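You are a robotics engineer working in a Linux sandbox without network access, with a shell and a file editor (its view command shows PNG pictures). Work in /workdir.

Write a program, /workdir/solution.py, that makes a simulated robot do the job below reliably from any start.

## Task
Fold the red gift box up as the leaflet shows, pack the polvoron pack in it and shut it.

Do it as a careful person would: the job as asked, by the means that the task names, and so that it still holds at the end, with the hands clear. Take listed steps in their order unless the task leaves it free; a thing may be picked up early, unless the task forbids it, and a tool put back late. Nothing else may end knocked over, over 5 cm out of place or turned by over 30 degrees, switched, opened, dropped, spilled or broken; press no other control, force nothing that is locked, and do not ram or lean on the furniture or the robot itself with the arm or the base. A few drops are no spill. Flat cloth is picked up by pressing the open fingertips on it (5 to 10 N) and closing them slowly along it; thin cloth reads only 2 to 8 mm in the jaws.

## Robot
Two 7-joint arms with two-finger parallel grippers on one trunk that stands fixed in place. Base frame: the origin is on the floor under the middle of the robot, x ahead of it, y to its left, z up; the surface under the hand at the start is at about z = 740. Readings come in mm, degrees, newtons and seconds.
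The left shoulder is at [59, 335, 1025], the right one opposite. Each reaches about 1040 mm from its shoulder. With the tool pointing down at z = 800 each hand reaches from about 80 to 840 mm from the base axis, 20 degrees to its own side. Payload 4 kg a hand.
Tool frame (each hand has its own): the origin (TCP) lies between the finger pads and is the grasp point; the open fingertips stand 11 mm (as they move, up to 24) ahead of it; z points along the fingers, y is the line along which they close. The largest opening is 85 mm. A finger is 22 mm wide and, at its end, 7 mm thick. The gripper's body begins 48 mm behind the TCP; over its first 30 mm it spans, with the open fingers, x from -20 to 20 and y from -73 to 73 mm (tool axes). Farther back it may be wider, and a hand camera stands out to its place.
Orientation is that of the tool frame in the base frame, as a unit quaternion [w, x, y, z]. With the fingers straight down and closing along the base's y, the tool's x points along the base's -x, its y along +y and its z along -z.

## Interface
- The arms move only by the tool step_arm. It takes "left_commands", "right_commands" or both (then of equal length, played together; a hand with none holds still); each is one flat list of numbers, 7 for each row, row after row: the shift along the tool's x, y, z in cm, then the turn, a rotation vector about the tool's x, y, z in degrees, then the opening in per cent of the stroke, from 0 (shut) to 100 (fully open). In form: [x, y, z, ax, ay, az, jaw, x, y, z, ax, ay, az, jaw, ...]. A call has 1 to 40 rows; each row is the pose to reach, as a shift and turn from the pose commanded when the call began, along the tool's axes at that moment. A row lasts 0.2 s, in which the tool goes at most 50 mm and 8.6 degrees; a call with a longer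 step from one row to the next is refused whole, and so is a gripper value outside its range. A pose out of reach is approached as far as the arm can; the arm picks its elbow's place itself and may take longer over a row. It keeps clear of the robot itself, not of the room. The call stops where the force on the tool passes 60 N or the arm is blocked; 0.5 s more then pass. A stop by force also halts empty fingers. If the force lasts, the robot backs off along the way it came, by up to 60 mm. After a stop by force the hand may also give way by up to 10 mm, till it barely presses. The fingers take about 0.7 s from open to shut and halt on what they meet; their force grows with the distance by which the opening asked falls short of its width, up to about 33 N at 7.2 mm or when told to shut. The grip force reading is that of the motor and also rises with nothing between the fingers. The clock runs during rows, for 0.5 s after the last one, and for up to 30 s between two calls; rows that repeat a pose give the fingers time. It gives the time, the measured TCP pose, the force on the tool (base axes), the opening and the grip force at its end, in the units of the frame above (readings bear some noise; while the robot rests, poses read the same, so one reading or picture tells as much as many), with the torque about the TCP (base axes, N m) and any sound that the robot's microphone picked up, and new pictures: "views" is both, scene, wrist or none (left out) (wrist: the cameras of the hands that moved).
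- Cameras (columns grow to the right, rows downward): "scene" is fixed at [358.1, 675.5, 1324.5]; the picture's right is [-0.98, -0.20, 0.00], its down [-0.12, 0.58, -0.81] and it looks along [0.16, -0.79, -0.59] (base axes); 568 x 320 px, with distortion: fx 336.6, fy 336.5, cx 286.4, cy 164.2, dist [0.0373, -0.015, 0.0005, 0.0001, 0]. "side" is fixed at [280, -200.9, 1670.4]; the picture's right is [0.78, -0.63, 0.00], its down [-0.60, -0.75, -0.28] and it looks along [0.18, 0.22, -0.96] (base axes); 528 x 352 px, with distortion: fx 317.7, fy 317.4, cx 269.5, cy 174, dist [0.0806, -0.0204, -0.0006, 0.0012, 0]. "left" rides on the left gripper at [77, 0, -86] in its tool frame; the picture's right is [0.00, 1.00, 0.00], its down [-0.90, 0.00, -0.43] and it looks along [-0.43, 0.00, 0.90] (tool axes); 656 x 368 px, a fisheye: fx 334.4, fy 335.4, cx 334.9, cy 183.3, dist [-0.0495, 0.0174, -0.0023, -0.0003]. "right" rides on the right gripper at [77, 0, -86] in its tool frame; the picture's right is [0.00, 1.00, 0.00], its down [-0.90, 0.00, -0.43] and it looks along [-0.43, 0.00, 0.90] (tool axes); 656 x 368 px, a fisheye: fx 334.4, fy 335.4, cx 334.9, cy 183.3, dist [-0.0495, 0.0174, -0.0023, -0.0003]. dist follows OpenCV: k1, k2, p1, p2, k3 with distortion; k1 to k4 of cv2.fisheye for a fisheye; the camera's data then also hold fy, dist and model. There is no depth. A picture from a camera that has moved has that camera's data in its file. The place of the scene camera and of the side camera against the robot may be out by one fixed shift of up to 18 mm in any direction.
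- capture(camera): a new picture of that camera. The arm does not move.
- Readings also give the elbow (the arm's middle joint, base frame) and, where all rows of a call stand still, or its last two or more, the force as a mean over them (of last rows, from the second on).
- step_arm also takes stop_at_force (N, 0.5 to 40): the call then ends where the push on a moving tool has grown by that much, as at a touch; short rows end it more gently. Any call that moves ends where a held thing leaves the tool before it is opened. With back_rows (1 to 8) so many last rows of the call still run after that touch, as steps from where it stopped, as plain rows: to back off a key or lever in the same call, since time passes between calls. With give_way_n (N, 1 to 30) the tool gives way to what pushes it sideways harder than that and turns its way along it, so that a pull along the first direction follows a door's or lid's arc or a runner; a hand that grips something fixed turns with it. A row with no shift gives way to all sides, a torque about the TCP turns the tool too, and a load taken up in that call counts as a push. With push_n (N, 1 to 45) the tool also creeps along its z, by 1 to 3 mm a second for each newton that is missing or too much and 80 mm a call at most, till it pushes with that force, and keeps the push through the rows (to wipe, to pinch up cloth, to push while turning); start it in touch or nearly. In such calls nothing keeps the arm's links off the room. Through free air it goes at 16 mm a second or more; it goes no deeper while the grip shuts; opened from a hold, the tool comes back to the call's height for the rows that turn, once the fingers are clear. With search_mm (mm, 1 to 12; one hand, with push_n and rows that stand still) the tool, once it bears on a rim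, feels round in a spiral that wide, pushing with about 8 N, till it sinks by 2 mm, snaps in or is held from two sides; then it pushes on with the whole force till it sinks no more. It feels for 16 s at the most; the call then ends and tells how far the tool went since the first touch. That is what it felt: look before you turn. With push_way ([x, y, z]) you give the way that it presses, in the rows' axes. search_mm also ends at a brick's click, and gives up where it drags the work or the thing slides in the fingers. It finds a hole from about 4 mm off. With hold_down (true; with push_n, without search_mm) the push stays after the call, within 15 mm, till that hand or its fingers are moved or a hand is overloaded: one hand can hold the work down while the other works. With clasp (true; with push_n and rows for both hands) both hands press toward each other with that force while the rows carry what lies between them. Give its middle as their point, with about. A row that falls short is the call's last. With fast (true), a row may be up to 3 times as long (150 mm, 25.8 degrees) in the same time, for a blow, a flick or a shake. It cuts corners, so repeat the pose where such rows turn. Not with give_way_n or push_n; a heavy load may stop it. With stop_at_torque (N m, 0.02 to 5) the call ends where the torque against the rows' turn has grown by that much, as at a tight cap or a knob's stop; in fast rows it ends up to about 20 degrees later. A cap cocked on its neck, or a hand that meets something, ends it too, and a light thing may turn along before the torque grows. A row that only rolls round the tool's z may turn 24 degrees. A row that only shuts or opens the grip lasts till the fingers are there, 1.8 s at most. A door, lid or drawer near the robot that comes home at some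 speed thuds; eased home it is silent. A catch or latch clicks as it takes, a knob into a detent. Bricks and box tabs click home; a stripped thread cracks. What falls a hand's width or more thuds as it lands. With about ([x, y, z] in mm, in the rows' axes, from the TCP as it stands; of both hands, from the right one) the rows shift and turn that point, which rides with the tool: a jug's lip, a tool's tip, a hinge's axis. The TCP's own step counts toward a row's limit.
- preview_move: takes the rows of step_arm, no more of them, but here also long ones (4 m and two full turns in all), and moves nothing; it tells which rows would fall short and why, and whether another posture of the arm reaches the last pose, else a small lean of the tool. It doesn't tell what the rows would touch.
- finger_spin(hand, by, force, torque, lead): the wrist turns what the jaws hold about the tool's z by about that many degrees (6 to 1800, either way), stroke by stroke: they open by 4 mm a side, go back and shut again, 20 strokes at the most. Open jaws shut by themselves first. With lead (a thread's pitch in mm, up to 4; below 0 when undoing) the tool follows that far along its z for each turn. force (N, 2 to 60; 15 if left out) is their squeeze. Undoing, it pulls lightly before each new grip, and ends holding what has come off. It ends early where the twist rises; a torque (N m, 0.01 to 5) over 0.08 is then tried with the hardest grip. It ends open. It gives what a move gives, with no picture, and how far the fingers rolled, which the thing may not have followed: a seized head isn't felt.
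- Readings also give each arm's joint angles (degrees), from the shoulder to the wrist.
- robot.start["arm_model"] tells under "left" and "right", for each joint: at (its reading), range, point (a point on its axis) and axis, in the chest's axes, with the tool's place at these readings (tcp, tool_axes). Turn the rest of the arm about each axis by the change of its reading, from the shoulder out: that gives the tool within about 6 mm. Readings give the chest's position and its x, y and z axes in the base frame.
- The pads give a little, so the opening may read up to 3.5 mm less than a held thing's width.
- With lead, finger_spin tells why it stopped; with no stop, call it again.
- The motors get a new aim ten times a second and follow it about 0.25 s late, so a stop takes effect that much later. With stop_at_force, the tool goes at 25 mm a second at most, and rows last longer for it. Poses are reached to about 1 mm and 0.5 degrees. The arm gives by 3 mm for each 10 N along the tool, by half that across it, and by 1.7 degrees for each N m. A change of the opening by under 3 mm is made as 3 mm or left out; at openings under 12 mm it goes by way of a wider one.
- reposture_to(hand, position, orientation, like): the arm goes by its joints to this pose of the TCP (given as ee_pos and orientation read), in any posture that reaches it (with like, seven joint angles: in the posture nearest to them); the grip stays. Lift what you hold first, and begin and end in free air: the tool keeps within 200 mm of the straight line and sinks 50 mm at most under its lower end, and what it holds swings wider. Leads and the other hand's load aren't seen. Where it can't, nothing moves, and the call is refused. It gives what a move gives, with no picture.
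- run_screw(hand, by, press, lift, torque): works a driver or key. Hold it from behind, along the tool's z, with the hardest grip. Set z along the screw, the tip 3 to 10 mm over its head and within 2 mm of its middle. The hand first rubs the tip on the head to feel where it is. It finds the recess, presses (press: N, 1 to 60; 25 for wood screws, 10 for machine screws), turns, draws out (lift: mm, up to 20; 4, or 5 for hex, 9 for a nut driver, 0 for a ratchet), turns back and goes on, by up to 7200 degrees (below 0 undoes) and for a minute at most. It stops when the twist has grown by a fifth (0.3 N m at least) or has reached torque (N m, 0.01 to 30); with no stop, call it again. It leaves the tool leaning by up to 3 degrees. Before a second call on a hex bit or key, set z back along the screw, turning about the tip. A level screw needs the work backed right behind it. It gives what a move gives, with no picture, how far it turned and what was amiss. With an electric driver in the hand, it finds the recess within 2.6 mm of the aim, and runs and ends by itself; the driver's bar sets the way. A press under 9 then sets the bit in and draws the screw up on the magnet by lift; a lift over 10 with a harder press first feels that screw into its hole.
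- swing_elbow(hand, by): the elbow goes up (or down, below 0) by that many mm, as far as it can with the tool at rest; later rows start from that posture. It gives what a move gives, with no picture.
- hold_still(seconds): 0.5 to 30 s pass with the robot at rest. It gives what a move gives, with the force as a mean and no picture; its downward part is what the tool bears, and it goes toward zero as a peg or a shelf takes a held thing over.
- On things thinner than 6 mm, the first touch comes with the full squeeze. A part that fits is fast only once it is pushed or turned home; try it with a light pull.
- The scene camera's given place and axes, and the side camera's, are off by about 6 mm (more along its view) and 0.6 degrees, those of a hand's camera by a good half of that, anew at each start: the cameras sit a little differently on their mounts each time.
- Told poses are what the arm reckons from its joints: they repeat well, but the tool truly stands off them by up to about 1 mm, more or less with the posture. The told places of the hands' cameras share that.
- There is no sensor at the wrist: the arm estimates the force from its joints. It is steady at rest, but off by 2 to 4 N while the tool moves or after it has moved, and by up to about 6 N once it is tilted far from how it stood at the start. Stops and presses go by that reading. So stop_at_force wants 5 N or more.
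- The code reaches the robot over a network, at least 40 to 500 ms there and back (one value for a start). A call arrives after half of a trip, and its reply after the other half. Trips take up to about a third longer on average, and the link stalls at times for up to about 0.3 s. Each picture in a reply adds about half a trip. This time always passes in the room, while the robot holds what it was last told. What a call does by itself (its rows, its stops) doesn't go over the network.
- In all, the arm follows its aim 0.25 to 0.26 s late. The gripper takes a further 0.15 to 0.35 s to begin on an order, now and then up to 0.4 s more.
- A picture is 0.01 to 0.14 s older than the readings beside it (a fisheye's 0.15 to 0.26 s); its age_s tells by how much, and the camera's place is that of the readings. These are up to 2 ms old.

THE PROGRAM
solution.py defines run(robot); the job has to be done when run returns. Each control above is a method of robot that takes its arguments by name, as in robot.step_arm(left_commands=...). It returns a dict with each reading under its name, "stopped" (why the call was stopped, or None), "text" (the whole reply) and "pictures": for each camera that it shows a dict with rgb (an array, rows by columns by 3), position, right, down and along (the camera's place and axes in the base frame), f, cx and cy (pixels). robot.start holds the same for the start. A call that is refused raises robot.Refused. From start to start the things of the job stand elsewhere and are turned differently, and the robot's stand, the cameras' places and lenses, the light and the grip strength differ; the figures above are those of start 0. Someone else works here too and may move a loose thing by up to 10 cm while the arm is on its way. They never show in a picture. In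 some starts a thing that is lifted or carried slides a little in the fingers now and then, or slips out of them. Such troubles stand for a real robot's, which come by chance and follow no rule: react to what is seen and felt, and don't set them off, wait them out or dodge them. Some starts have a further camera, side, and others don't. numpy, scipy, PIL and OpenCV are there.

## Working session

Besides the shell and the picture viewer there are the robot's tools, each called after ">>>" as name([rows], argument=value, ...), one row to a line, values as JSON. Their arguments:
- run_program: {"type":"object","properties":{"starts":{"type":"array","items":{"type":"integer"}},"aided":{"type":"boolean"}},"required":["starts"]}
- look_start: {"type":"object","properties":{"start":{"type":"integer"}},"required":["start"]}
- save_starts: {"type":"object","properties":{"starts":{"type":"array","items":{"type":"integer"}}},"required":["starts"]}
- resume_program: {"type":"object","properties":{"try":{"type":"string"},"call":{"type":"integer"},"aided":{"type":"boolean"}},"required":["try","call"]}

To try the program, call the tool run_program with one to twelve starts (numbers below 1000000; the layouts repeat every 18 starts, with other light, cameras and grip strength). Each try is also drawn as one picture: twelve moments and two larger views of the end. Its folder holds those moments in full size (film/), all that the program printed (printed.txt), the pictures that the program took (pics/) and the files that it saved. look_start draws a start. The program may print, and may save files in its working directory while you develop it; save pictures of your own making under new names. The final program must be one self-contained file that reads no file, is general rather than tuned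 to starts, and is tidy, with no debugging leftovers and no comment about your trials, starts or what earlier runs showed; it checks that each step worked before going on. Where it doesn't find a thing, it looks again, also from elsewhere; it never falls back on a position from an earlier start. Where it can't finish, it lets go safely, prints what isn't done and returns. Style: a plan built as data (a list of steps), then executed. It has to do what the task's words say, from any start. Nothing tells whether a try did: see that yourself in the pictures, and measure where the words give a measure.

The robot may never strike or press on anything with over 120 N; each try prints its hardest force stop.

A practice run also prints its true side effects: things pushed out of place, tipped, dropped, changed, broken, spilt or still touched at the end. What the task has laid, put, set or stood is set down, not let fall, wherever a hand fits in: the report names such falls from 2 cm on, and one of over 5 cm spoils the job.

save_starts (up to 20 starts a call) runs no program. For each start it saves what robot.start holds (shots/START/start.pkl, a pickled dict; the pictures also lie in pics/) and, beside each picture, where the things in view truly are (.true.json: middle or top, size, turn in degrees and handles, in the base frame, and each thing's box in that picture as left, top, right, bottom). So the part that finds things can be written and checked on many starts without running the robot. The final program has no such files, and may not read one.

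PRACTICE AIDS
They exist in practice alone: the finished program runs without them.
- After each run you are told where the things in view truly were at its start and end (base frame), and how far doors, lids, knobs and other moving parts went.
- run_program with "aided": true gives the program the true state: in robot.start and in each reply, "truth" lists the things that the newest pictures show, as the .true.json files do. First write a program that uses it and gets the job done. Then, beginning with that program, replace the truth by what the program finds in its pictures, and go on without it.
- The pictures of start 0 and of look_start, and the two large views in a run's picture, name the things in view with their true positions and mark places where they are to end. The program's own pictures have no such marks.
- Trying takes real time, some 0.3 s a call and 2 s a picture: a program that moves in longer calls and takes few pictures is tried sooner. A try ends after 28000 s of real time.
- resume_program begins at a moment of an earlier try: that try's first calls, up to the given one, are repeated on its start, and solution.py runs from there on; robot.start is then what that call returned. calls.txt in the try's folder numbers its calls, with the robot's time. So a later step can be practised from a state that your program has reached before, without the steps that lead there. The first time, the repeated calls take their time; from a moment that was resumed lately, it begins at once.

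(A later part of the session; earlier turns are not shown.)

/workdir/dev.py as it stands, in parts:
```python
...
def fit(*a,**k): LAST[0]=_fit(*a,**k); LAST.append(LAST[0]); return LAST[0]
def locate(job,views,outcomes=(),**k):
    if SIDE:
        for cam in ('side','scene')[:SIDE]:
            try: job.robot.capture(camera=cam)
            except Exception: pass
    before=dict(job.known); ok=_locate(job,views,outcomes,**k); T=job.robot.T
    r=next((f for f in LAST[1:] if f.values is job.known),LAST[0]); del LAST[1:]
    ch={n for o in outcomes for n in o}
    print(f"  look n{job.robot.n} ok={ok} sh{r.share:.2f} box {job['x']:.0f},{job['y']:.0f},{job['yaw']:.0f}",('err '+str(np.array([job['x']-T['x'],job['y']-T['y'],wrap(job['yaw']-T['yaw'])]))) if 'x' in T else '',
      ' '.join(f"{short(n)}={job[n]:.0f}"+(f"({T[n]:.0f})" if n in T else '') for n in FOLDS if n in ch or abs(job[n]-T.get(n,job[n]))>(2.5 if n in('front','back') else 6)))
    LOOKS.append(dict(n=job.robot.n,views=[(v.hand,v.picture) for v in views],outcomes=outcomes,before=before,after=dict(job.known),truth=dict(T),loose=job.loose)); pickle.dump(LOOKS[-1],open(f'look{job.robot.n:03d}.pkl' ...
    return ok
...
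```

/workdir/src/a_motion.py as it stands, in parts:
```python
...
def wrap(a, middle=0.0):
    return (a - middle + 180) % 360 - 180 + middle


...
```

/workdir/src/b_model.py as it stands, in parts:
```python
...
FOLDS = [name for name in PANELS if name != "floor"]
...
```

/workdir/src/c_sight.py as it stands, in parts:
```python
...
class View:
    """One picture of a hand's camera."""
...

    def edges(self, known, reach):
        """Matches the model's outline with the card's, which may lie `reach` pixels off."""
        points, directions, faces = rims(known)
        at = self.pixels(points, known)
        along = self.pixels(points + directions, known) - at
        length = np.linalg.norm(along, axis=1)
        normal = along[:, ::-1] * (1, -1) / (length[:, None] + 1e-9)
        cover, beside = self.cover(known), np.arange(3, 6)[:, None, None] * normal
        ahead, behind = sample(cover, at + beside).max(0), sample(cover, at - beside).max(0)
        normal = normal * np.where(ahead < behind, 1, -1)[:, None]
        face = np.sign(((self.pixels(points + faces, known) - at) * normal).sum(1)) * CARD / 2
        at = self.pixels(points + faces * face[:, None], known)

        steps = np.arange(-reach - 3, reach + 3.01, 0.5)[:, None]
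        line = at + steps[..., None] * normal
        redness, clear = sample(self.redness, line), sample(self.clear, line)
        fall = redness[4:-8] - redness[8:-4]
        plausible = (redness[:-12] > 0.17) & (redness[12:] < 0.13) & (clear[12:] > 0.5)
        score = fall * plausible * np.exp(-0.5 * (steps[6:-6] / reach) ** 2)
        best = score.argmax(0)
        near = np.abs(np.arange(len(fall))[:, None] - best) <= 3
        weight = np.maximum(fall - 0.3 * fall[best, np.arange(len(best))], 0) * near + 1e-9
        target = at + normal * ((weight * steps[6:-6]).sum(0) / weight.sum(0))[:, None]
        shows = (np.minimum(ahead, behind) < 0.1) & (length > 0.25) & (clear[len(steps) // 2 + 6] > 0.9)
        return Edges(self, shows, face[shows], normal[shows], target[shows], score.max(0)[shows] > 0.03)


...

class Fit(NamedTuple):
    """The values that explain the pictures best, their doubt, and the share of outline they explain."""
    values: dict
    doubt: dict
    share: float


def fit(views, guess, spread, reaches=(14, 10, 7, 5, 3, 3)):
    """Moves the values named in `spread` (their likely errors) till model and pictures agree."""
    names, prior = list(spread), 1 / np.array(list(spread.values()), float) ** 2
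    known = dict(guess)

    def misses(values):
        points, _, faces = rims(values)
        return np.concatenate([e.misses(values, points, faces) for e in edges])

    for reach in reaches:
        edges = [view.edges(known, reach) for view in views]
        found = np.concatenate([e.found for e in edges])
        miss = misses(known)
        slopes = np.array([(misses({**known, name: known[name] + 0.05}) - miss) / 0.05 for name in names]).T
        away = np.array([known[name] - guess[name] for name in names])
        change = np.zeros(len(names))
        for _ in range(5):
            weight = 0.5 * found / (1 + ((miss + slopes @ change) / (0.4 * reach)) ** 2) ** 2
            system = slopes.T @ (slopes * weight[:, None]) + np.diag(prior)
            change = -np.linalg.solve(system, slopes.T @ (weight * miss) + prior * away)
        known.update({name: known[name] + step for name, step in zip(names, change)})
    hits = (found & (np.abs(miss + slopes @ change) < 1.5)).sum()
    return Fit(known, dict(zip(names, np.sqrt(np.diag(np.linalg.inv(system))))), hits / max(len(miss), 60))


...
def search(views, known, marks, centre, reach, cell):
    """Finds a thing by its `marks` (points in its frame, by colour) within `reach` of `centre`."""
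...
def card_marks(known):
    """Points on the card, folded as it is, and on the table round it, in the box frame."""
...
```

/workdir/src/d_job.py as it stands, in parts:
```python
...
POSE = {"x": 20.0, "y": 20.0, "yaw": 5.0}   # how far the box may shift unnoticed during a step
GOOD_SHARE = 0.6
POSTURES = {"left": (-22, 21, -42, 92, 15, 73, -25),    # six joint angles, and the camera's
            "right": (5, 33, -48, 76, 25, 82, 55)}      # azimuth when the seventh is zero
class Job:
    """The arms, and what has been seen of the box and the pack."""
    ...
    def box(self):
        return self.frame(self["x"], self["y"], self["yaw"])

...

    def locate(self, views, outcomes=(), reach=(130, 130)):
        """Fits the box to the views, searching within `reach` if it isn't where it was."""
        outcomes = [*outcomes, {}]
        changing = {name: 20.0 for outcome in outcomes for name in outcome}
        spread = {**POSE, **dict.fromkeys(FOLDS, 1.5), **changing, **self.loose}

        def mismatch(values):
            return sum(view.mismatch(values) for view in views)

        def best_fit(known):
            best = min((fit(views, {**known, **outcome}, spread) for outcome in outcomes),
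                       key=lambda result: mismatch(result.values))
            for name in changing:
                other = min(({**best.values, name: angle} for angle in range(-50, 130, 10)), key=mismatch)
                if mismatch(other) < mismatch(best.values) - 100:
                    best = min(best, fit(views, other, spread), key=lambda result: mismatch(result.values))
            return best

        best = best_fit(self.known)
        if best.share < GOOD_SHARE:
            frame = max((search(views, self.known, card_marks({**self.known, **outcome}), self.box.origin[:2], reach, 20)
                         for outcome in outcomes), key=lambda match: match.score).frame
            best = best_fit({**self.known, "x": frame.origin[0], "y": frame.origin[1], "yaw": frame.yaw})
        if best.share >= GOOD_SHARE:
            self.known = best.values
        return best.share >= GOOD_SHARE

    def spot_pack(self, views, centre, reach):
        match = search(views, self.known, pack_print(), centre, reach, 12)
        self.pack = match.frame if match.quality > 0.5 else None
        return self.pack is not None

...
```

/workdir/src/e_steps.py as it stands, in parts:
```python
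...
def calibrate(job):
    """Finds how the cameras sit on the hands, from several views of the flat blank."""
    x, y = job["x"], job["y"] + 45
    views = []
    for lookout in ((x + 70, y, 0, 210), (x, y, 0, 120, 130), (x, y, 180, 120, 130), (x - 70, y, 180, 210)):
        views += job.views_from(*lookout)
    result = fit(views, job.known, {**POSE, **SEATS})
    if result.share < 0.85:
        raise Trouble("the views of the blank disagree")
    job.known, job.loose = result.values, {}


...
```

View /workdir/v/a.png

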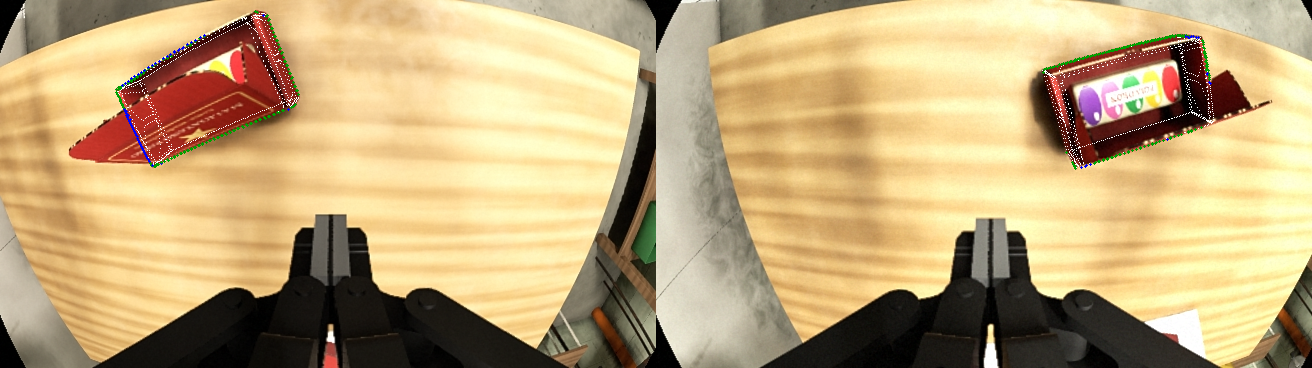

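```bash
cd /workdir && python3 - <<'E'
s=open('src/c_sight.py').read()
s=s.replace('''    def edges(self, known, reach):''','''    def overlap(self, known):
        """Pixels that are card in both the model and the picture, and in either of them."""
        cover, card = self.cover(known) > 0, self.colours["card"] > 0
        blobs = cv2.connectedComponents(card.astype(np.uint8))[1]
        card &= np.isin(blobs, blobs[cover])
        return np.array([self.clear[cover & card].sum(), self.clear[cover | card].sum()])

    def edges(self, known, reach):''')
open('src/c_sight.py','w').write(s)
E
cat > iou.py <<'E'
import glob
exec(open('/workdir/vt.py').read())
for d in sys.argv[1:]:
  for dd in sorted(glob.glob(f'/workdir/runs/{d}*')):
    print(dd[-12:],end=' ')
    for f in sorted(glob.glob(dd+'/look*.pkl')):
        L=pickle.load(open(f,'rb')); V=[View(*v) for v in L['views']]; a,b=sum(v.overlap(L['after']) for v in V); print(f"{L['n']}:{a/b:.2f}",end=' ')
    print()
E
python3 iou.py 036 038 039 04
```

```text
s/036_start1 11:0.99 20:0.99 48:0.99 59:0.99 92:0.99 107:0.99 123:0.99 157:0.99 171:0.98 188:0.98 205:0.98 223:0.99 242:0.99 269:0.99 293:0.38 298:0.21 318:0.33 323:0.32 
/036_start14 11:0.99 20:0.99 46:0.99 56:0.99 68:0.99 101:0.99 116:0.99 132:0.99 166:0.98 180:0.97 197:0.97 214:0.97 232:0.98 251:0.98 278:0.72 283:0.63 309:0.97 323:0.98 348:0.40 353:0.22 
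s/036_start5 11:0.99 20:0.99 46:0.99 57:0.99 70:0.99 102:0.99 118:0.99 134:0.99 168:0.99 182:0.98 199:0.98 216:0.98 234:0.98 253:0.99 278:0.37 283:0.43 306:0.05 311:0.05 335:0.05 340:0.05 
/038_start14 292:0.98 
/039_start14 294:0.97 
/040_start14 240:0.98 267:0.98 310:0.32 316:0.18 
s/041_start1 231:0.99 258:0.99 307:0.99 
s/042_start1 311:0.98 
s/043_start1 311:0.98 
s/044_start1 303:0.99 346:0.99 370:0.99 397:0.99 425:0.99 449:0.86 
```

```bash
cd /workdir && python3 - <<'E'
s=open('src/d_job.py').read()
old=s[s.index("    def locate(self"):s.index("    def spot_pack")]
new='''    def locate(self, views, outcomes=(), reach=(150, 150)):
        """Fits the box to the views, searching within `reach` if it isn't where it was."""
        guesses = [{**self.known, **outcome} for outcome in (*outcomes, {})]
        changing = {name: 20.0 for outcome in outcomes for name in outcome}
        spread = {**POSE, **dict.fromkeys(FOLDS, 1.5), **changing, **self.loose}
        best = explain(views, guesses, spread, changing)
        if not best.is_good:
            frames = [search(views, guess, card_marks(guess), self.box.origin[:2], reach, 20).frame
                      for guess in guesses]
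            guesses = [{**guess, "x": frame.origin[0], "y": frame.origin[1], "yaw": frame.yaw}
                       for guess, frame in zip(guesses, frames)]
            best = explain(views, guesses, spread, changing)
        if not best.is_good and self["front"] > 45:
            changing.update(dict.fromkeys(("back", "lid", "front"), 10.0))
            best = explain(views, guesses, {**spread, **changing}, changing)
        if best.is_good:
            self.known = best.values
        return best.is_good

'''
s=s.replace(old,new).replace("GOOD_SHARE = 0.6\n","")
open('src/d_job.py','w').write(s)
s=open('src/c_sight.py').read()
old=s[s.index("class Fit(NamedTuple)"):s.index("def fit(views")]
new='''class Fit(NamedTuple):
    """Values of the model, and the shares of the card's outline and area that they explain."""
    values: dict
    outline: float
    area: float

    @property
    def is_good(self):
        return self.outline > 0.6 and self.area > 0.93


'''
s=s.replace(old,new)
s=s.replace("""    return Fit(known, dict(zip(names, np.sqrt(np.diag(np.linalg.inv(system))))), hits / max(len(miss), 60))
""",'''    both, either = sum(view.overlap(known) for view in views)
    return Fit(known, hits / max(len(miss), 60), both / max(either, 1))


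def explain(views, guesses, spread, folds):
    """The best fit from any of the guesses; the `folds` named may stand at any angle."""
    def mismatch(values):
        return sum(view.mismatch(values) for view in views)

    def improved(result):
        for name in folds:
            other = min(({**result.values, name: angle} for angle in range(-50, 130, 10)), key=mismatch)
            if mismatch(other) < mismatch(result.values) - 100:
                result = max(result, fit(views, other, spread), key=lambda r: r.area)
        return result

    fits = sorted((fit(views, guess, spread) for guess in guesses), key=lambda r: -r.area)
    best = improved(fits[0])
    if best.area < 0.97:
        best = max(map(improved, [best, *fits[1:]]), key=lambda r: r.area)
    return best
''')
open('src/c_sight.py','w').write(s)
s=open('src/e_steps.py').read()
s=s.replace("if result.share < 0.85:","if result.outline < 0.85:")
open('src/e_steps.py','w').write(s)
s=open('dev.py').read()
s=s.replace("sh{r.share:.2f}","sh{r.outline:.2f}/{r.area:.2f}")
open('dev.py','w').write(s)
E
cat > rl.py <<'E'
# rl.py RUN:N ... : redo saved looks offline
import glob,pickle,sys,time
for f in sorted(glob.glob('/workdir/src/*.py')): exec(open(f).read())
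np.set_printoptions(suppress=True,precision=1,linewidth=200)
def short(n): return ''.join(w[0] for w in n.split()).upper() if ' ' in n else n[:2]
_e=explain; LAST=[]
def explain(*a): LAST.append(_e(*a)); return LAST[-1]
def one(f):
    L=pickle.load(open(f,'rb')); j=Job.__new__(Job); j.known=dict(L['before']); j.loose=L['loose']; T=L['truth']; t=time.time(); LAST.clear()
    ok=j.locate([View(*v) for v in L['views']],L['outcomes'],**({'reach':(200,400)} if L['n']<15 else {})); K=LAST[-1].values
    return f"{f[14:]} {ok} stages{len(LAST)} {LAST[-1].outline:.2f}/{LAST[-1].area:.2f} {time.time()-t:.0f}s err {np.array([K['x']-T['x'],K['y']-T['y'],wrap(K['yaw']-T['yaw'])]) if 'x' in T else ''} "+' '.join(f"{short(n)}={K[n]:.0f}({T[n]:.0f})" for n in FOLDS if n in T and abs(K[n]-T[n])>7)
if __name__=='__main__':
    from multiprocessing import Pool
    fs=[]
    for a in sys.argv[1:]:
        r,n=(a.split(':')+['*'])[:2]; fs+=sorted(glob.glob(f'/workdir/runs/{r}/look{n}.pkl'))
    cv2.setNumThreads(1)
    with Pool() as p:
        for l in p.imap(one,fs): print(l,flush=True)
E
nproc; OMP_NUM_THREADS=1 python3 rl.py 036_start5:278 036_start5:283 036_start14:278 036_start14:283 036_start1:318 036_start1:323 '044*' '042*' '043*' '039*'
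```

```text
2
036_start5/look278.pkl False stages3 0.33/0.72 16s err [ 60.   45.3 -90.3] fr=8(81) RO=87(51) RT=47(27) RI=-45(73)
036_start5/look283.pkl False stages3 0.06/0.64 36s err [ 83.7  23.5 -46.8] fr=28(81) RO=66(51) RT=-22(27) RI=25(73) RBE=11(78)
036_start14/look278.pkl True stages2 0.89/0.97 9s err [ 1.2  0.8 -0.1] LI=13(4) LBE=85(76) RT=66(25) RI=2(42)
036_start14/look283.pkl True stages1 0.76/0.97 6s err [ 1.   0.3 -0.2] LT=0(12) LI=14(4) LBE=84(76) RO=125(65) RT=-8(25) RI=6(42) RFE=49(81)
036_start1/look318.pkl False stages3 0.09/0.68 22s err [ 76.2 -43.  108. ] fr=97(67) li=-47(-26) LI=17(6) RO=14(63) RFE=-30(81) RBE=0(81)
036_start1/look323.pkl False stages3 0.09/0.72 35s err [ 88.5 -39.6 106. ] fr=92(67) li=-53(-26) LT=-3(7) LI=15(6) LBE=84(77) RT=-44(12) RI=94(74) RBE=-10(81)
044_start1/look303.pkl True stages1 0.93/0.99 1s err [-0.7 -0.4  0.3] LT=-1(12) LI=17(5)
044_start1/look346.pkl True stages1 0.93/0.99 1s err [ 0.1 -0.8 -0.1] 
044_start1/look370.pkl True stages1 0.94/0.99 0s err [ 0.3 -1.  -0. ] 
044_start1/look397.pkl True stages1 0.95/0.99 1s err [ 0.  -1.1  0.7] 
044_start1/look425.pkl True stages1 0.95/0.99 1s err [-0.6 -0.3  0.1] 
044_start1/look449.pkl True stages1 0.89/0.98 3s err [ 0.3 -0.2  0.5] 
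042_start1/look311.pkl True stages1 0.82/0.98 1s err [ 2.4 -1.6  1.1] LT=-1(12) LI=17(5) LBE=93(84) RT=69(57) RI=28(44)
043_start1/look311.pkl True stages1 0.84/0.98 1s err [ 2.1 -2.1  1.2] LT=-1(12) LI=17(5) RT=63(41)
039_start14/look294.pkl True stages1 0.70/0.97 1s err [ 0.5  0.9 -0.4] LT=-1(12) LI=13(4) LBE=86(76) RT=17(32) RI=25(8) RFE=82(72) RBE=90(73)
```

```bash
cd /workdir && ls && wc -l src/*.py && cat src/a_motion.py
```

```text
data1.py
dev.py
dry.py
dry2.py
e1.py
e10.py
e11.py
e12.py
e13.py
e14.py
e15.py
e16.py
e17.py
e18.py
e2.py
e3.py
e4.py
e5.py
e6.py
e7.py
e8.py
e9.py
iou.py
kit.py
kit_works.py
lib.py
lk.py
mk.py
mk.sh
mv.py
p.py
p_works.py
pics
rl.py
runs
sec.py
sheet.py
shots
solution.py
src
start0
t1.py
t2.py
t3.py
t4.py
tail.py
tl.py
v
vt.py
  229 src/a_motion.py
   93 src/b_model.py
  206 src/c_sight.py
  138 src/d_job.py
  492 src/e_steps.py
   88 src/f_plan.py
 1246 total
"""Fold the red gift box, put the polvoron pack in it and shut it.

Lengths are in mm and angles in degrees. The box frame has its origin on the table under the
middle of the box's floor, X along the box, Y toward the lid and Z up. The wrist cameras fit a
jointed model of the card to the pictures; every step of PLAN is checked against that fit.
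"""
from contextlib import suppress
from functools import partial
from typing import Callable, NamedTuple

import cv2
import numpy as np
from scipy.spatial.transform import Rotation

HANDS = ("left", "right")
EX, EY, EZ = np.eye(3)


class Trouble(Exception):
    """A step can't go on as planned."""


def sin(a):
    return np.sin(np.radians(a))


def cos(a):
    return np.cos(np.radians(a))


def wrap(a, middle=0.0):
    return (a - middle + 180) % 360 - 180 + middle


def turn(axis, a):
    return Rotation.from_rotvec(np.asarray(axis, float) * a, degrees=True).as_matrix()


def level(a):
    """Unit vector in the X-Y plane."""
    return np.array([cos(a), sin(a), 0.0])


def upright(a):
    """Unit vector in the Y-Z plane, in which the lid swings."""
    return np.array([0.0, cos(a), sin(a)])


# ---------------------------------------------------------------- hands and motion

ROLL_MIDDLE = {"left": -48.0, "right": 48.0}   # camera azimuth at the middle of the wrist's travel


def tip_ahead(opening):
    """How far the fingertips stand ahead of the TCP."""
    swing = 37.0 - (85.0 - opening) / 2
    return 11.0 + np.sqrt(57.4 ** 2 - swing ** 2) - np.sqrt(57.4 ** 2 - 37.0 ** 2)


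def tool_axes(azimuth, lean_x, lean_y):
    """Tool axes of a hand that points down, its camera toward azimuth, and is then leaned."""
    return turn((-lean_y, lean_x, 0), 1) @ turn(EZ, azimuth) @ np.diag([1.0, -1.0, -1.0])


def tool_angles(axes):
    """The inverse of tool_axes."""
    up = -axes[:, 2]
    lean = np.degrees(np.arccos(np.clip(up[2], -1, 1))) * up[:2] / (np.hypot(*up[:2]) + 1e-12)
    x = turn((-lean[1], lean[0], 0), -1) @ axes[:, 0]
    return np.degrees(np.arctan2(x[1], x[0])), lean[0], lean[1]


class Tip(NamedTuple):
    """A hand's pose: the point `spot` (tool x, y) of the plane of its fingertips lies at `at`."""
    at: tuple
    azimuth: float
    lean: float = 0.0
    toward: float = 0.0
    opening: float = 0.0
    spot: tuple = (0.0, 0.0)

    @classmethod
    def along(cls, at, body, camera, opening=0.0):
        """The pose whose body lies in the direction `body` and its camera toward `camera`."""
        z = -body / np.linalg.norm(body)
        x = camera - z * (z @ camera)
        x = x / np.linalg.norm(x)
        azimuth, lean_x, lean_y = tool_angles(np.c_[x, np.cross(z, x), z])
        toward = np.degrees(np.arctan2(lean_y, lean_x))
        return cls(at, azimuth, np.hypot(lean_x, lean_y), toward, opening)

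    @property
    def axes(self):
        return tool_axes(self.azimuth, *(self.lean * level(self.toward)[:2]))

    def moved(self, *shift):
        return self._replace(at=np.add(self.at, shift))

    def opened(self, opening):
        return self._replace(opening=opening)

    def touching(self, push, gap=0.0):
        """Shut fingers set back so that their corner meets a card through `at`, facing `push`."""
        x, y, _ = self.axes.T
        corner = 11 * x * np.clip(3 * x @ push, -1, 1) + 7 * y * np.clip(3 * y @ push, -1, 1)
        return self.moved(*(-corner - push * (CARD / 2 + gap)))

    def above(self, height):
        return self.moved(0, 0, max(0.0, height - self.at[2]))


class Frame(NamedTuple):
    """A place on the table: its origin in the base frame and its turn about the vertical."""
    origin: np.ndarray
    yaw: float

    def state(self, hand, tip):
        """Fingertip place, azimuth, leans and opening of a Tip in this frame, in base terms."""
        angles = (wrap(tip.azimuth + self.yaw, ROLL_MIDDLE[hand]),
                  *(tip.lean * level(tip.toward + self.yaw)[:2]))
        at = self.origin + turn(EZ, self.yaw) @ tip.at - tool_axes(*angles)[:, :2] @ tip.spot
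        return np.r_[at, angles, tip.opening]


class Arms:
    """Moves both hands through waypoints and keeps track of what they were last told."""

    def __init__(self, robot):
        self.robot = robot
        self.reading = robot.start
        self.sounds = []
        self.state = {}
        for hand in HANDS:
            self.state[hand] = self.measured(hand, np.clip(self.reading[hand + "_width"], 0, 85))

    def measured(self, hand, opening):
        w, *xyz = self.reading[hand + "_orientation"]
        axes = Rotation.from_quat([*xyz, w]).as_matrix()
        azimuth, *lean = tool_angles(axes)
        near = self.state[hand][3] if hand in self.state else ROLL_MIDDLE[hand]
        at = self.reading[hand + "_ee_pos"] + axes[:, 2] * tip_ahead(opening)
        return np.r_[at, wrap(azimuth, near), lean, opening]

    def width(self, hand):
        return self.reading[hand + "_width"]

    def heard(self, noise):
        return any(noise in sound for sound in self.sounds)

    @staticmethod
    def _tcp(state):
        axes = tool_axes(*state[3:6])
        return state[:3] - axes[:, 2] * tip_ahead(state[6]), axes

    def _commands(self, hand, rows):
        start, start_axes = self._tcp(self.state[hand])
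        numbers = []
        for row in rows:
            at, axes = self._tcp(row)
            numbers += [*(start_axes.T @ (at - start) / 10),
                        *Rotation.from_matrix(start_axes.T @ axes).as_rotvec(degrees=True),
                        np.clip(row[6] / 0.85, 0, 100)]
        return [float(n) for n in numbers]

    def _rows(self, ways, step, swing, hold):
        """Cuts the waypoints into rows, both hands reaching their n-th waypoint together."""
        rows = {hand: [self.state[hand]] for hand in ways}
        for i in range(max(len(way) for way in ways.values())):
            legs = {hand: way[min(i, len(way) - 1)] - rows[hand][-1] for hand, way in ways.items()}
            need = max(max(np.linalg.norm(d[:3]) / step, (abs(d[3]) + np.hypot(d[4], d[5])) / swing,
                           abs(d[6]) / 20) for d in legs.values())
            count = max(1, int(np.ceil(need - 1e-6)))
            for hand, leg in legs.items():
                rows[hand] += [rows[hand][-1] + leg * k / count for k in range(1, count + 1)]
        return {hand: way[1:] + way[-1:] * hold for hand, way in rows.items()}

    def follow(self, ways, step=35.0, swing=7.5, hold=1, carrying=False, **options):
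        """Runs through the states in `ways`; `step` and `swing` are the most that a row moves."""
        rows = self._rows(ways, step, swing, hold)
        for _ in range(60):
            if not any(rows.values()):
                return
            batch = {hand: way[:40] for hand, way in rows.items()}
            commands = {hand + "_commands": self._commands(hand, way) for hand, way in batch.items()}
            try:
                self.reading = reply = self.robot.step_arm(**commands, **options)
            except self.robot.Refused as refusal:
                raise Trouble(f"a move was refused: {refusal}") from refusal
            self.sounds += [line for line in reply["text"].split("\n") if "heard" in line]
            short = [hand for hand in batch if f"{hand} hand out of reach" in reply["text"]]
            done = len(next(iter(batch.values())))
            if reply["stopped"]:
                done = self._nearest_row(batch) + 1
            for hand, way in batch.items():
                self.state[hand] = way[done - 1]
                if reply["stopped"] or hand in short:
                    self.state[hand] = self.measured(hand, way[done - 1][6])
                if hand in short and np.linalg.norm(self.state[hand][:3] - way[done - 1][:3]) > 30:
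                    raise Trouble(f"the {hand} hand can't reach that far")
            if reply["stopped"] and "stop_at_force" in options:
                return
            # Card that slides between open jaws is told as a thing that has left the tool.
            if reply["stopped"] and (carrying or "left the tool" not in reply["stopped"]):
                raise Trouble(reply["stopped"])
            rows = {hand: way[done:] for hand, way in rows.items()}
            if (reply["stopped"] or short) and any(rows.values()):
                rows = self._rows(rows, step, swing, 0)
        raise Trouble("the arms keep stopping")

    def reposture(self, hand, state, joints):
        """Goes to a state in the posture nearest to the joint angles."""
        at, axes = self._tcp(state)
        *xyz, w = Rotation.from_matrix(axes).as_quat().tolist()
        try:
            self.reading = self.robot.reposture_to(hand=hand, position=at.tolist(), orientation=[w, *xyz],
                                                   like=list(joints))
        except self.robot.Refused as refusal:
            raise Trouble(f"a change of posture was refused: {refusal}") from refusal
        self.state[hand] = state
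        if self.reading["stopped"]:
            self.state[hand] = self.measured(hand, state[6])
            raise Trouble(self.reading["stopped"])

    def _nearest_row(self, batch):
        miss = sum(np.abs(np.array(way) - self.measured(hand, np.clip(self.width(hand), 0, 85))).sum(1)
                   for hand, way in batch.items())
        return int(np.argmin(miss))
```

```bash
cd /workdir && cat src/b_model.py src/c_sight.py
```

```text
# ---------------------------------------------------------------- the card

CARD = 1.7
PACK_WIDTH, PACK_HEIGHT = 52.0, 26.0


class Panel(NamedTuple):
    """A stiff piece of the blank as it lies flat, hinged to its parent."""
    parent: str
    pivot: tuple
    outward: float
    outline: list


def mirrored(half):
    return half + [(-x, y) for x, y in reversed(half)]


def blank():
    notch = [(10 * cos(a), -102 + 10 * sin(a)) for a in (0, 36, 72)]
    panels = {
        "floor": Panel("", (0, 0), 0, mirrored([(90.8, -51), (90.8, 51)])),
        "front": Panel("floor", (0, -51), -90, mirrored([(88.4, -51), (88.4, -102)] + notch)),
        "back": Panel("floor", (0, 51), 90, mirrored([(88.4, 51), (88.4, 103.2)])),
        "lid": Panel("back", (0, 103.2), 90, mirrored([(82.4, 103.2), (82.4, 202.8)])),
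        "tuck": Panel("lid", (0, 202.8), 90, mirrored(
            [(78.5, 202.8), (78.5, 229), (76.5, 236), (71.5, 243.5), (64, 248), (58, 249)])),
    }
    ear = [(88.4, 53), (131.5, 53), (135, 57), (135, 85.3), (110.5, 99.5), (88.4, 100.8)]
    wing = [(82.4, 105.3), (89, 106.5), (95.3, 109.3), (103.8, 115.5), (112.5, 125.3), (126.3, 147),
            (126.3, 182.8), (82.4, 198)]
    right_half = {
        "outer": ("floor", 90.8, [(90.8, -51), (142.8, -51), (142.8, 51), (90.8, 51)]),
        "top": ("{} outer", 142.8, [(142.8, -48.3), (147.5, -48.3), (147.5, 48.3), (142.8, 48.3)]),
        "inner": ("{} top", 147.5, [(147.5, -48.3), (198, -45.5), (198, 45.5), (147.5, 48.3)]),
        "front ear": ("front", 88.4, [(x, -y) for x, y in ear]),
        "back ear": ("back", 88.4, ear),
        "wing": ("lid", 82.4, wing),
    }
    for side, s in SIDES.items():
        for name, (parent, hinge, outline) in right_half.items():
            panels[f"{side} {name}"] = Panel(parent.format(side), (s * hinge, 0), 90 - 90 * s,
                                             [(s * x, y) for x, y in outline])
    return panels


def rim(outline, spacing=5.0):
    """Points round an outline, and the outline's direction at each."""
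    points, directions = [], []
    for a, b in zip(np.array(outline), np.roll(outline, -1, axis=0)):
        length = np.linalg.norm(b - a)
        count = max(1, round(length / spacing))
        for k in range(count):
            points.append([*(a + (b - a) * (k + 0.5) / count), CARD / 2])
            directions.append([*((b - a) / length), 0])
    return np.array(points), np.array(directions)


SIDES = {"left": -1, "right": 1}
PANELS = blank()
FOLDS = [name for name in PANELS if name != "floor"]
RIMS = {name: rim(panel.outline) for name, panel in PANELS.items()}
FACES = {name: np.concatenate([np.linspace(a, b, 5, endpoint=False)
                               for a, b in zip(panel.outline, np.roll(panel.outline, -1, axis=0))])
         for name, panel in PANELS.items()}


def pack_print():
    """Points of the purple, green and red ovals on the pack's top, in the pack's frame."""
    oval = np.array([(r * 11.3 * cos(a), r * 23 * sin(a), PACK_HEIGHT)
                     for r, step in ((0.5, 90), (0.9, 30)) for a in range(0, 360, step)])
    return {"purple": oval + (51.5, 0, 0), "green": oval[np.abs(oval[:, 1]) > 10], "red": oval - (51.5, 0, 0)}


def placed(box):
    """Rotation and shift that take each flat panel to its place in the base frame."""
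    places = {"floor": (turn(EZ, box["yaw"]), np.array([box["x"], box["y"], box["z"]]))}
    for name in FOLDS:
        panel = PANELS[name]
        rotation, shift = places[panel.parent]
        fold, pivot = turn(level(panel.outward - 90), box[name]), np.r_[panel.pivot, CARD / 2]
        places[name] = rotation @ fold, shift + rotation @ (pivot - fold @ pivot)
    return places


def rims(box):
    """Points, directions and face normals along the edges of all panels."""
    parts = [(RIMS[name][0] @ rotation.T + shift, RIMS[name][1] @ rotation.T,
              np.tile(rotation[:, 2], (len(RIMS[name][0]), 1)))
             for name, (rotation, shift) in placed(box).items()]
    return [np.concatenate(part) for part in zip(*parts)]


# ---------------------------------------------------------------- seeing

SEAT = {"dx": 3.0, "dy": 3.0, "dz": 5.0, "rx": 0.4, "ry": 0.4, "rz": 0.4}   # how far a camera may sit off
SEATS = {f"{hand} {name}": spread for hand in HANDS for name, spread in SEAT.items()}


def sample(image, pixels):
    rows = pixels.reshape(-1, *pixels.shape[-2:]).astype(np.float32)
    return cv2.remap(image, rows[..., 0], rows[..., 1], cv2.INTER_LINEAR).reshape(pixels.shape[:-1])


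class View:
    """One picture of a hand's camera."""

    def __init__(self, hand, picture):
        self.hand, self.picture = hand, picture
        rgb = cv2.GaussianBlur(picture["rgb"].astype(np.float32), (0, 0), 0.7)
        r, g, b = rgb.transpose(2, 0, 1)
        self.redness = (r - g - 0.5 * (g - b)) / (r + g + 30)
        self.colours = {"red": np.clip((self.redness - 0.05) / 0.18, 0, 1),
                        "green": np.clip((g - np.maximum(r, b)) / (g + 30) / 0.2, 0, 1),
                        "purple": np.clip((b - np.maximum(g, 0.85 * r)) / (b + 30) / 0.15, 0, 1)}
        dark = cv2.morphologyEx((rgb.max(2) < 55).astype(np.uint8), cv2.MORPH_OPEN, np.ones((3, 3)))
        self.clear = 1 - cv2.dilate(dark, np.ones((13, 13))).astype(np.float32)
        blobs, _ = cv2.findContours((self.redness > 0.15).astype(np.uint8), cv2.RETR_EXTERNAL,
                                    cv2.CHAIN_APPROX_SIMPLE)
        self.colours["card"] = cv2.drawContours(np.zeros_like(self.clear), blobs, -1, 1, cv2.FILLED)
        self.colours["table"] = 1 - self.colours["card"]

    def pixels(self, points, known):
        """Projects base-frame points, with the camera's seat corrected by what is known of it."""
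        picture = self.picture
        seat = np.array([known[f"{self.hand} {name}"] for name in SEAT])
        axes = np.array([picture["right"], picture["down"], picture["along"]])
        local = ((points - picture["position"]) @ axes.T - seat[:3]) @ turn(seat[3:], 1)
        radius = np.hypot(local[..., 0], local[..., 1]) + 1e-9
        angle = np.minimum(np.arctan2(radius, local[..., 2]), 1.5)
        scale = angle * np.polyval([*picture["dist"][::-1], 1], angle ** 2) / radius
        return (local[..., :2] * scale[..., None] * (picture["f"], picture["fy"])
                + (picture["cx"], picture["cy"]))

    def cover(self, known):
        """The part of the picture that the card should cover."""
        mask = np.zeros_like(self.clear)
        faces = [np.c_[FACES[name], np.full(len(FACES[name]), height)] @ rotation.T + shift
                 for name, (rotation, shift) in placed(known).items() for height in (0, CARD)]
        corners = np.round(self.pixels(np.concatenate(faces), known) * 8).astype(np.int32)
        for face in np.split(corners, np.cumsum([len(face) for face in faces])[:-1]):
            cv2.fillPoly(mask, [face], 1, shift=3)
        return mask

    def mismatch(self, known):
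        """How many pixels the model and the picture disagree on, beyond a constant."""
        return float((self.cover(known) * (1 - 2 * self.colours["card"]) * self.clear).sum())

    def overlap(self, known):
        """Pixels that are card in both the model and the picture, and in either of them."""
        cover, card = self.cover(known) > 0, self.colours["card"] > 0
        blobs = cv2.connectedComponents(card.astype(np.uint8))[1]
        card &= np.isin(blobs, blobs[cover])
        return np.array([self.clear[cover & card].sum(), self.clear[cover | card].sum()])

    def edges(self, known, reach):
        """Matches the model's outline with the card's, which may lie `reach` pixels off."""
        points, directions, faces = rims(known)
        at = self.pixels(points, known)
        along = self.pixels(points + directions, known) - at
        length = np.linalg.norm(along, axis=1)
        normal = along[:, ::-1] * (1, -1) / (length[:, None] + 1e-9)
        cover, beside = self.cover(known), np.arange(3, 6)[:, None, None] * normal
        ahead, behind = sample(cover, at + beside).max(0), sample(cover, at - beside).max(0)
        normal = normal * np.where(ahead < behind, 1, -1)[:, None]
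        face = np.sign(((self.pixels(points + faces, known) - at) * normal).sum(1)) * CARD / 2
        at = self.pixels(points + faces * face[:, None], known)

        steps = np.arange(-reach - 3, reach + 3.01, 0.5)[:, None]
        line = at + steps[..., None] * normal
        redness, clear = sample(self.redness, line), sample(self.clear, line)
        fall = redness[4:-8] - redness[8:-4]
        plausible = (redness[:-12] > 0.17) & (redness[12:] < 0.13) & (clear[12:] > 0.5)
        score = fall * plausible * np.exp(-0.5 * (steps[6:-6] / reach) ** 2)
        best = score.argmax(0)
        near = np.abs(np.arange(len(fall))[:, None] - best) <= 3
        weight = np.maximum(fall - 0.3 * fall[best, np.arange(len(best))], 0) * near + 1e-9
        target = at + normal * ((weight * steps[6:-6]).sum(0) / weight.sum(0))[:, None]
        shows = (np.minimum(ahead, behind) < 0.1) & (length > 0.25) & (clear[len(steps) // 2 + 6] > 0.9)
        return Edges(self, shows, face[shows], normal[shows], target[shows], score.max(0)[shows] > 0.03)


class Edges(NamedTuple):
    """The rim points that should show against the background in a view, and where they were found."""
    view: View
    shows: np.ndarray
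    face: np.ndarray
    normal: np.ndarray
    target: np.ndarray
    found: np.ndarray

    def misses(self, known, points, faces):
        at = self.view.pixels(points[self.shows] + faces[self.shows] * self.face[:, None], known)
        return ((at - self.target) * self.normal).sum(1)


class Fit(NamedTuple):
    """Values of the model, and the shares of the card's outline and area that they explain."""
    values: dict
    outline: float
    area: float

    @property
    def is_good(self):
        return self.outline > 0.6 and self.area > 0.93


def fit(views, guess, spread, reaches=(14, 10, 7, 5, 3, 3)):
    """Moves the values named in `spread` (their likely errors) till model and pictures agree."""
    names, prior = list(spread), 1 / np.array(list(spread.values()), float) ** 2
    known = dict(guess)

    def misses(values):
        points, _, faces = rims(values)
        return np.concatenate([e.misses(values, points, faces) for e in edges])

    for reach in reaches:
        edges = [view.edges(known, reach) for view in views]
        found = np.concatenate([e.found for e in edges])
        miss = misses(known)
        slopes = np.array([(misses({**known, name: known[name] + 0.05}) - miss) / 0.05 for name in names]).T
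        away = np.array([known[name] - guess[name] for name in names])
        change = np.zeros(len(names))
        for _ in range(5):
            weight = 0.5 * found / (1 + ((miss + slopes @ change) / (0.4 * reach)) ** 2) ** 2
            system = slopes.T @ (slopes * weight[:, None]) + np.diag(prior)
            change = -np.linalg.solve(system, slopes.T @ (weight * miss) + prior * away)
        known.update({name: known[name] + step for name, step in zip(names, change)})
    hits = (found & (np.abs(miss + slopes @ change) < 1.5)).sum()
    both, either = sum(view.overlap(known) for view in views)
    return Fit(known, hits / max(len(miss), 60), both / max(either, 1))


def explain(views, guesses, spread, folds):
    """The best fit from any of the guesses; the `folds` named may stand at any angle."""
    def mismatch(values):
        return sum(view.mismatch(values) for view in views)

    def improved(result):
        for name in folds:
            other = min(({**result.values, name: angle} for angle in range(-50, 130, 10)), key=mismatch)
            if mismatch(other) < mismatch(result.values) - 100:
                result = max(result, fit(views, other, spread), key=lambda r: r.area)
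        return result

    fits = sorted((fit(views, guess, spread) for guess in guesses), key=lambda r: -r.area)
    best = improved(fits[0])
    if best.area < 0.97:
        best = max(map(improved, [best, *fits[1:]]), key=lambda r: r.area)
    return best


class Match(NamedTuple):
    """The sum and the median of how well a thing's colours match (0 to 1) if it lies in a frame."""
    score: float
    quality: float
    frame: Frame


def search(views, known, marks, centre, reach, cell):
    """Finds a thing by its `marks` (points in its frame, by colour) within `reach` of `centre`."""
    def best_place(centre, reach, cell, yaw):
        x, y = np.meshgrid(*(c + np.arange(-r, r + cell / 2, cell) for c, r in zip(centre, reach)))
        places = np.c_[x.ravel(), y.ravel(), np.full(x.size, known["z"])]
        matches = []
        for colour, points in marks.items():
            points = places[:, None] + points @ turn(EZ, yaw).T
            total, weight = 0.003, 0.01
            for view in views:
                pixels = view.pixels(points, known)
                clear = sample(view.clear, pixels)
                total, weight = total + clear * sample(view.colours[colour], pixels), weight + clear
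            matches.append((total / weight).mean(1))
        best = np.sum(matches, axis=0).argmax()
        return Match(np.sum(matches, axis=0)[best], np.median(matches, axis=0)[best], Frame(places[best], wrap(yaw)))

    def refined(match):
        for scale in (1, 0.35, 0.12):
            match = max((best_place(match.frame.origin[:2], (cell * scale,) * 2, cell * scale / 3,
                                    match.frame.yaw + 4 * scale * k) for k in range(-3, 4)), key=lambda m: m.score)
        return match

    rough = sorted((best_place(centre, reach, cell, yaw) for yaw in range(0, 360, 12)), key=lambda m: -m.score)
    return max(map(refined, rough[:10]), key=lambda m: m.score)


def card_marks(known):
    """Points on the card, folded as it is, and on the table round it, in the box frame."""
    places = placed({**known, "x": 0, "y": 0, "z": 0, "yaw": 0})
    card, footprint = [], np.zeros((120, 120), np.uint8)
    for name, (rotation, shift) in places.items():
        face = np.c_[FACES[name], np.zeros(len(FACES[name]))] @ rotation.T + shift
        cv2.fillPoly(footprint, [np.round(face[:, 1::-1] / 5 + 60).astype(np.int32)], 1)
        card += list(0.7 * face[::len(face) // 4] + 0.3 * face.mean(0))
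    ring = cv2.dilate(footprint, np.ones((9, 9))) - cv2.dilate(footprint, np.ones((7, 7)))
    table = (np.argwhere(ring)[::7] - 60) * 5.0
    return {"card": np.array(card), "table": np.c_[table, np.zeros(len(table))]}
```

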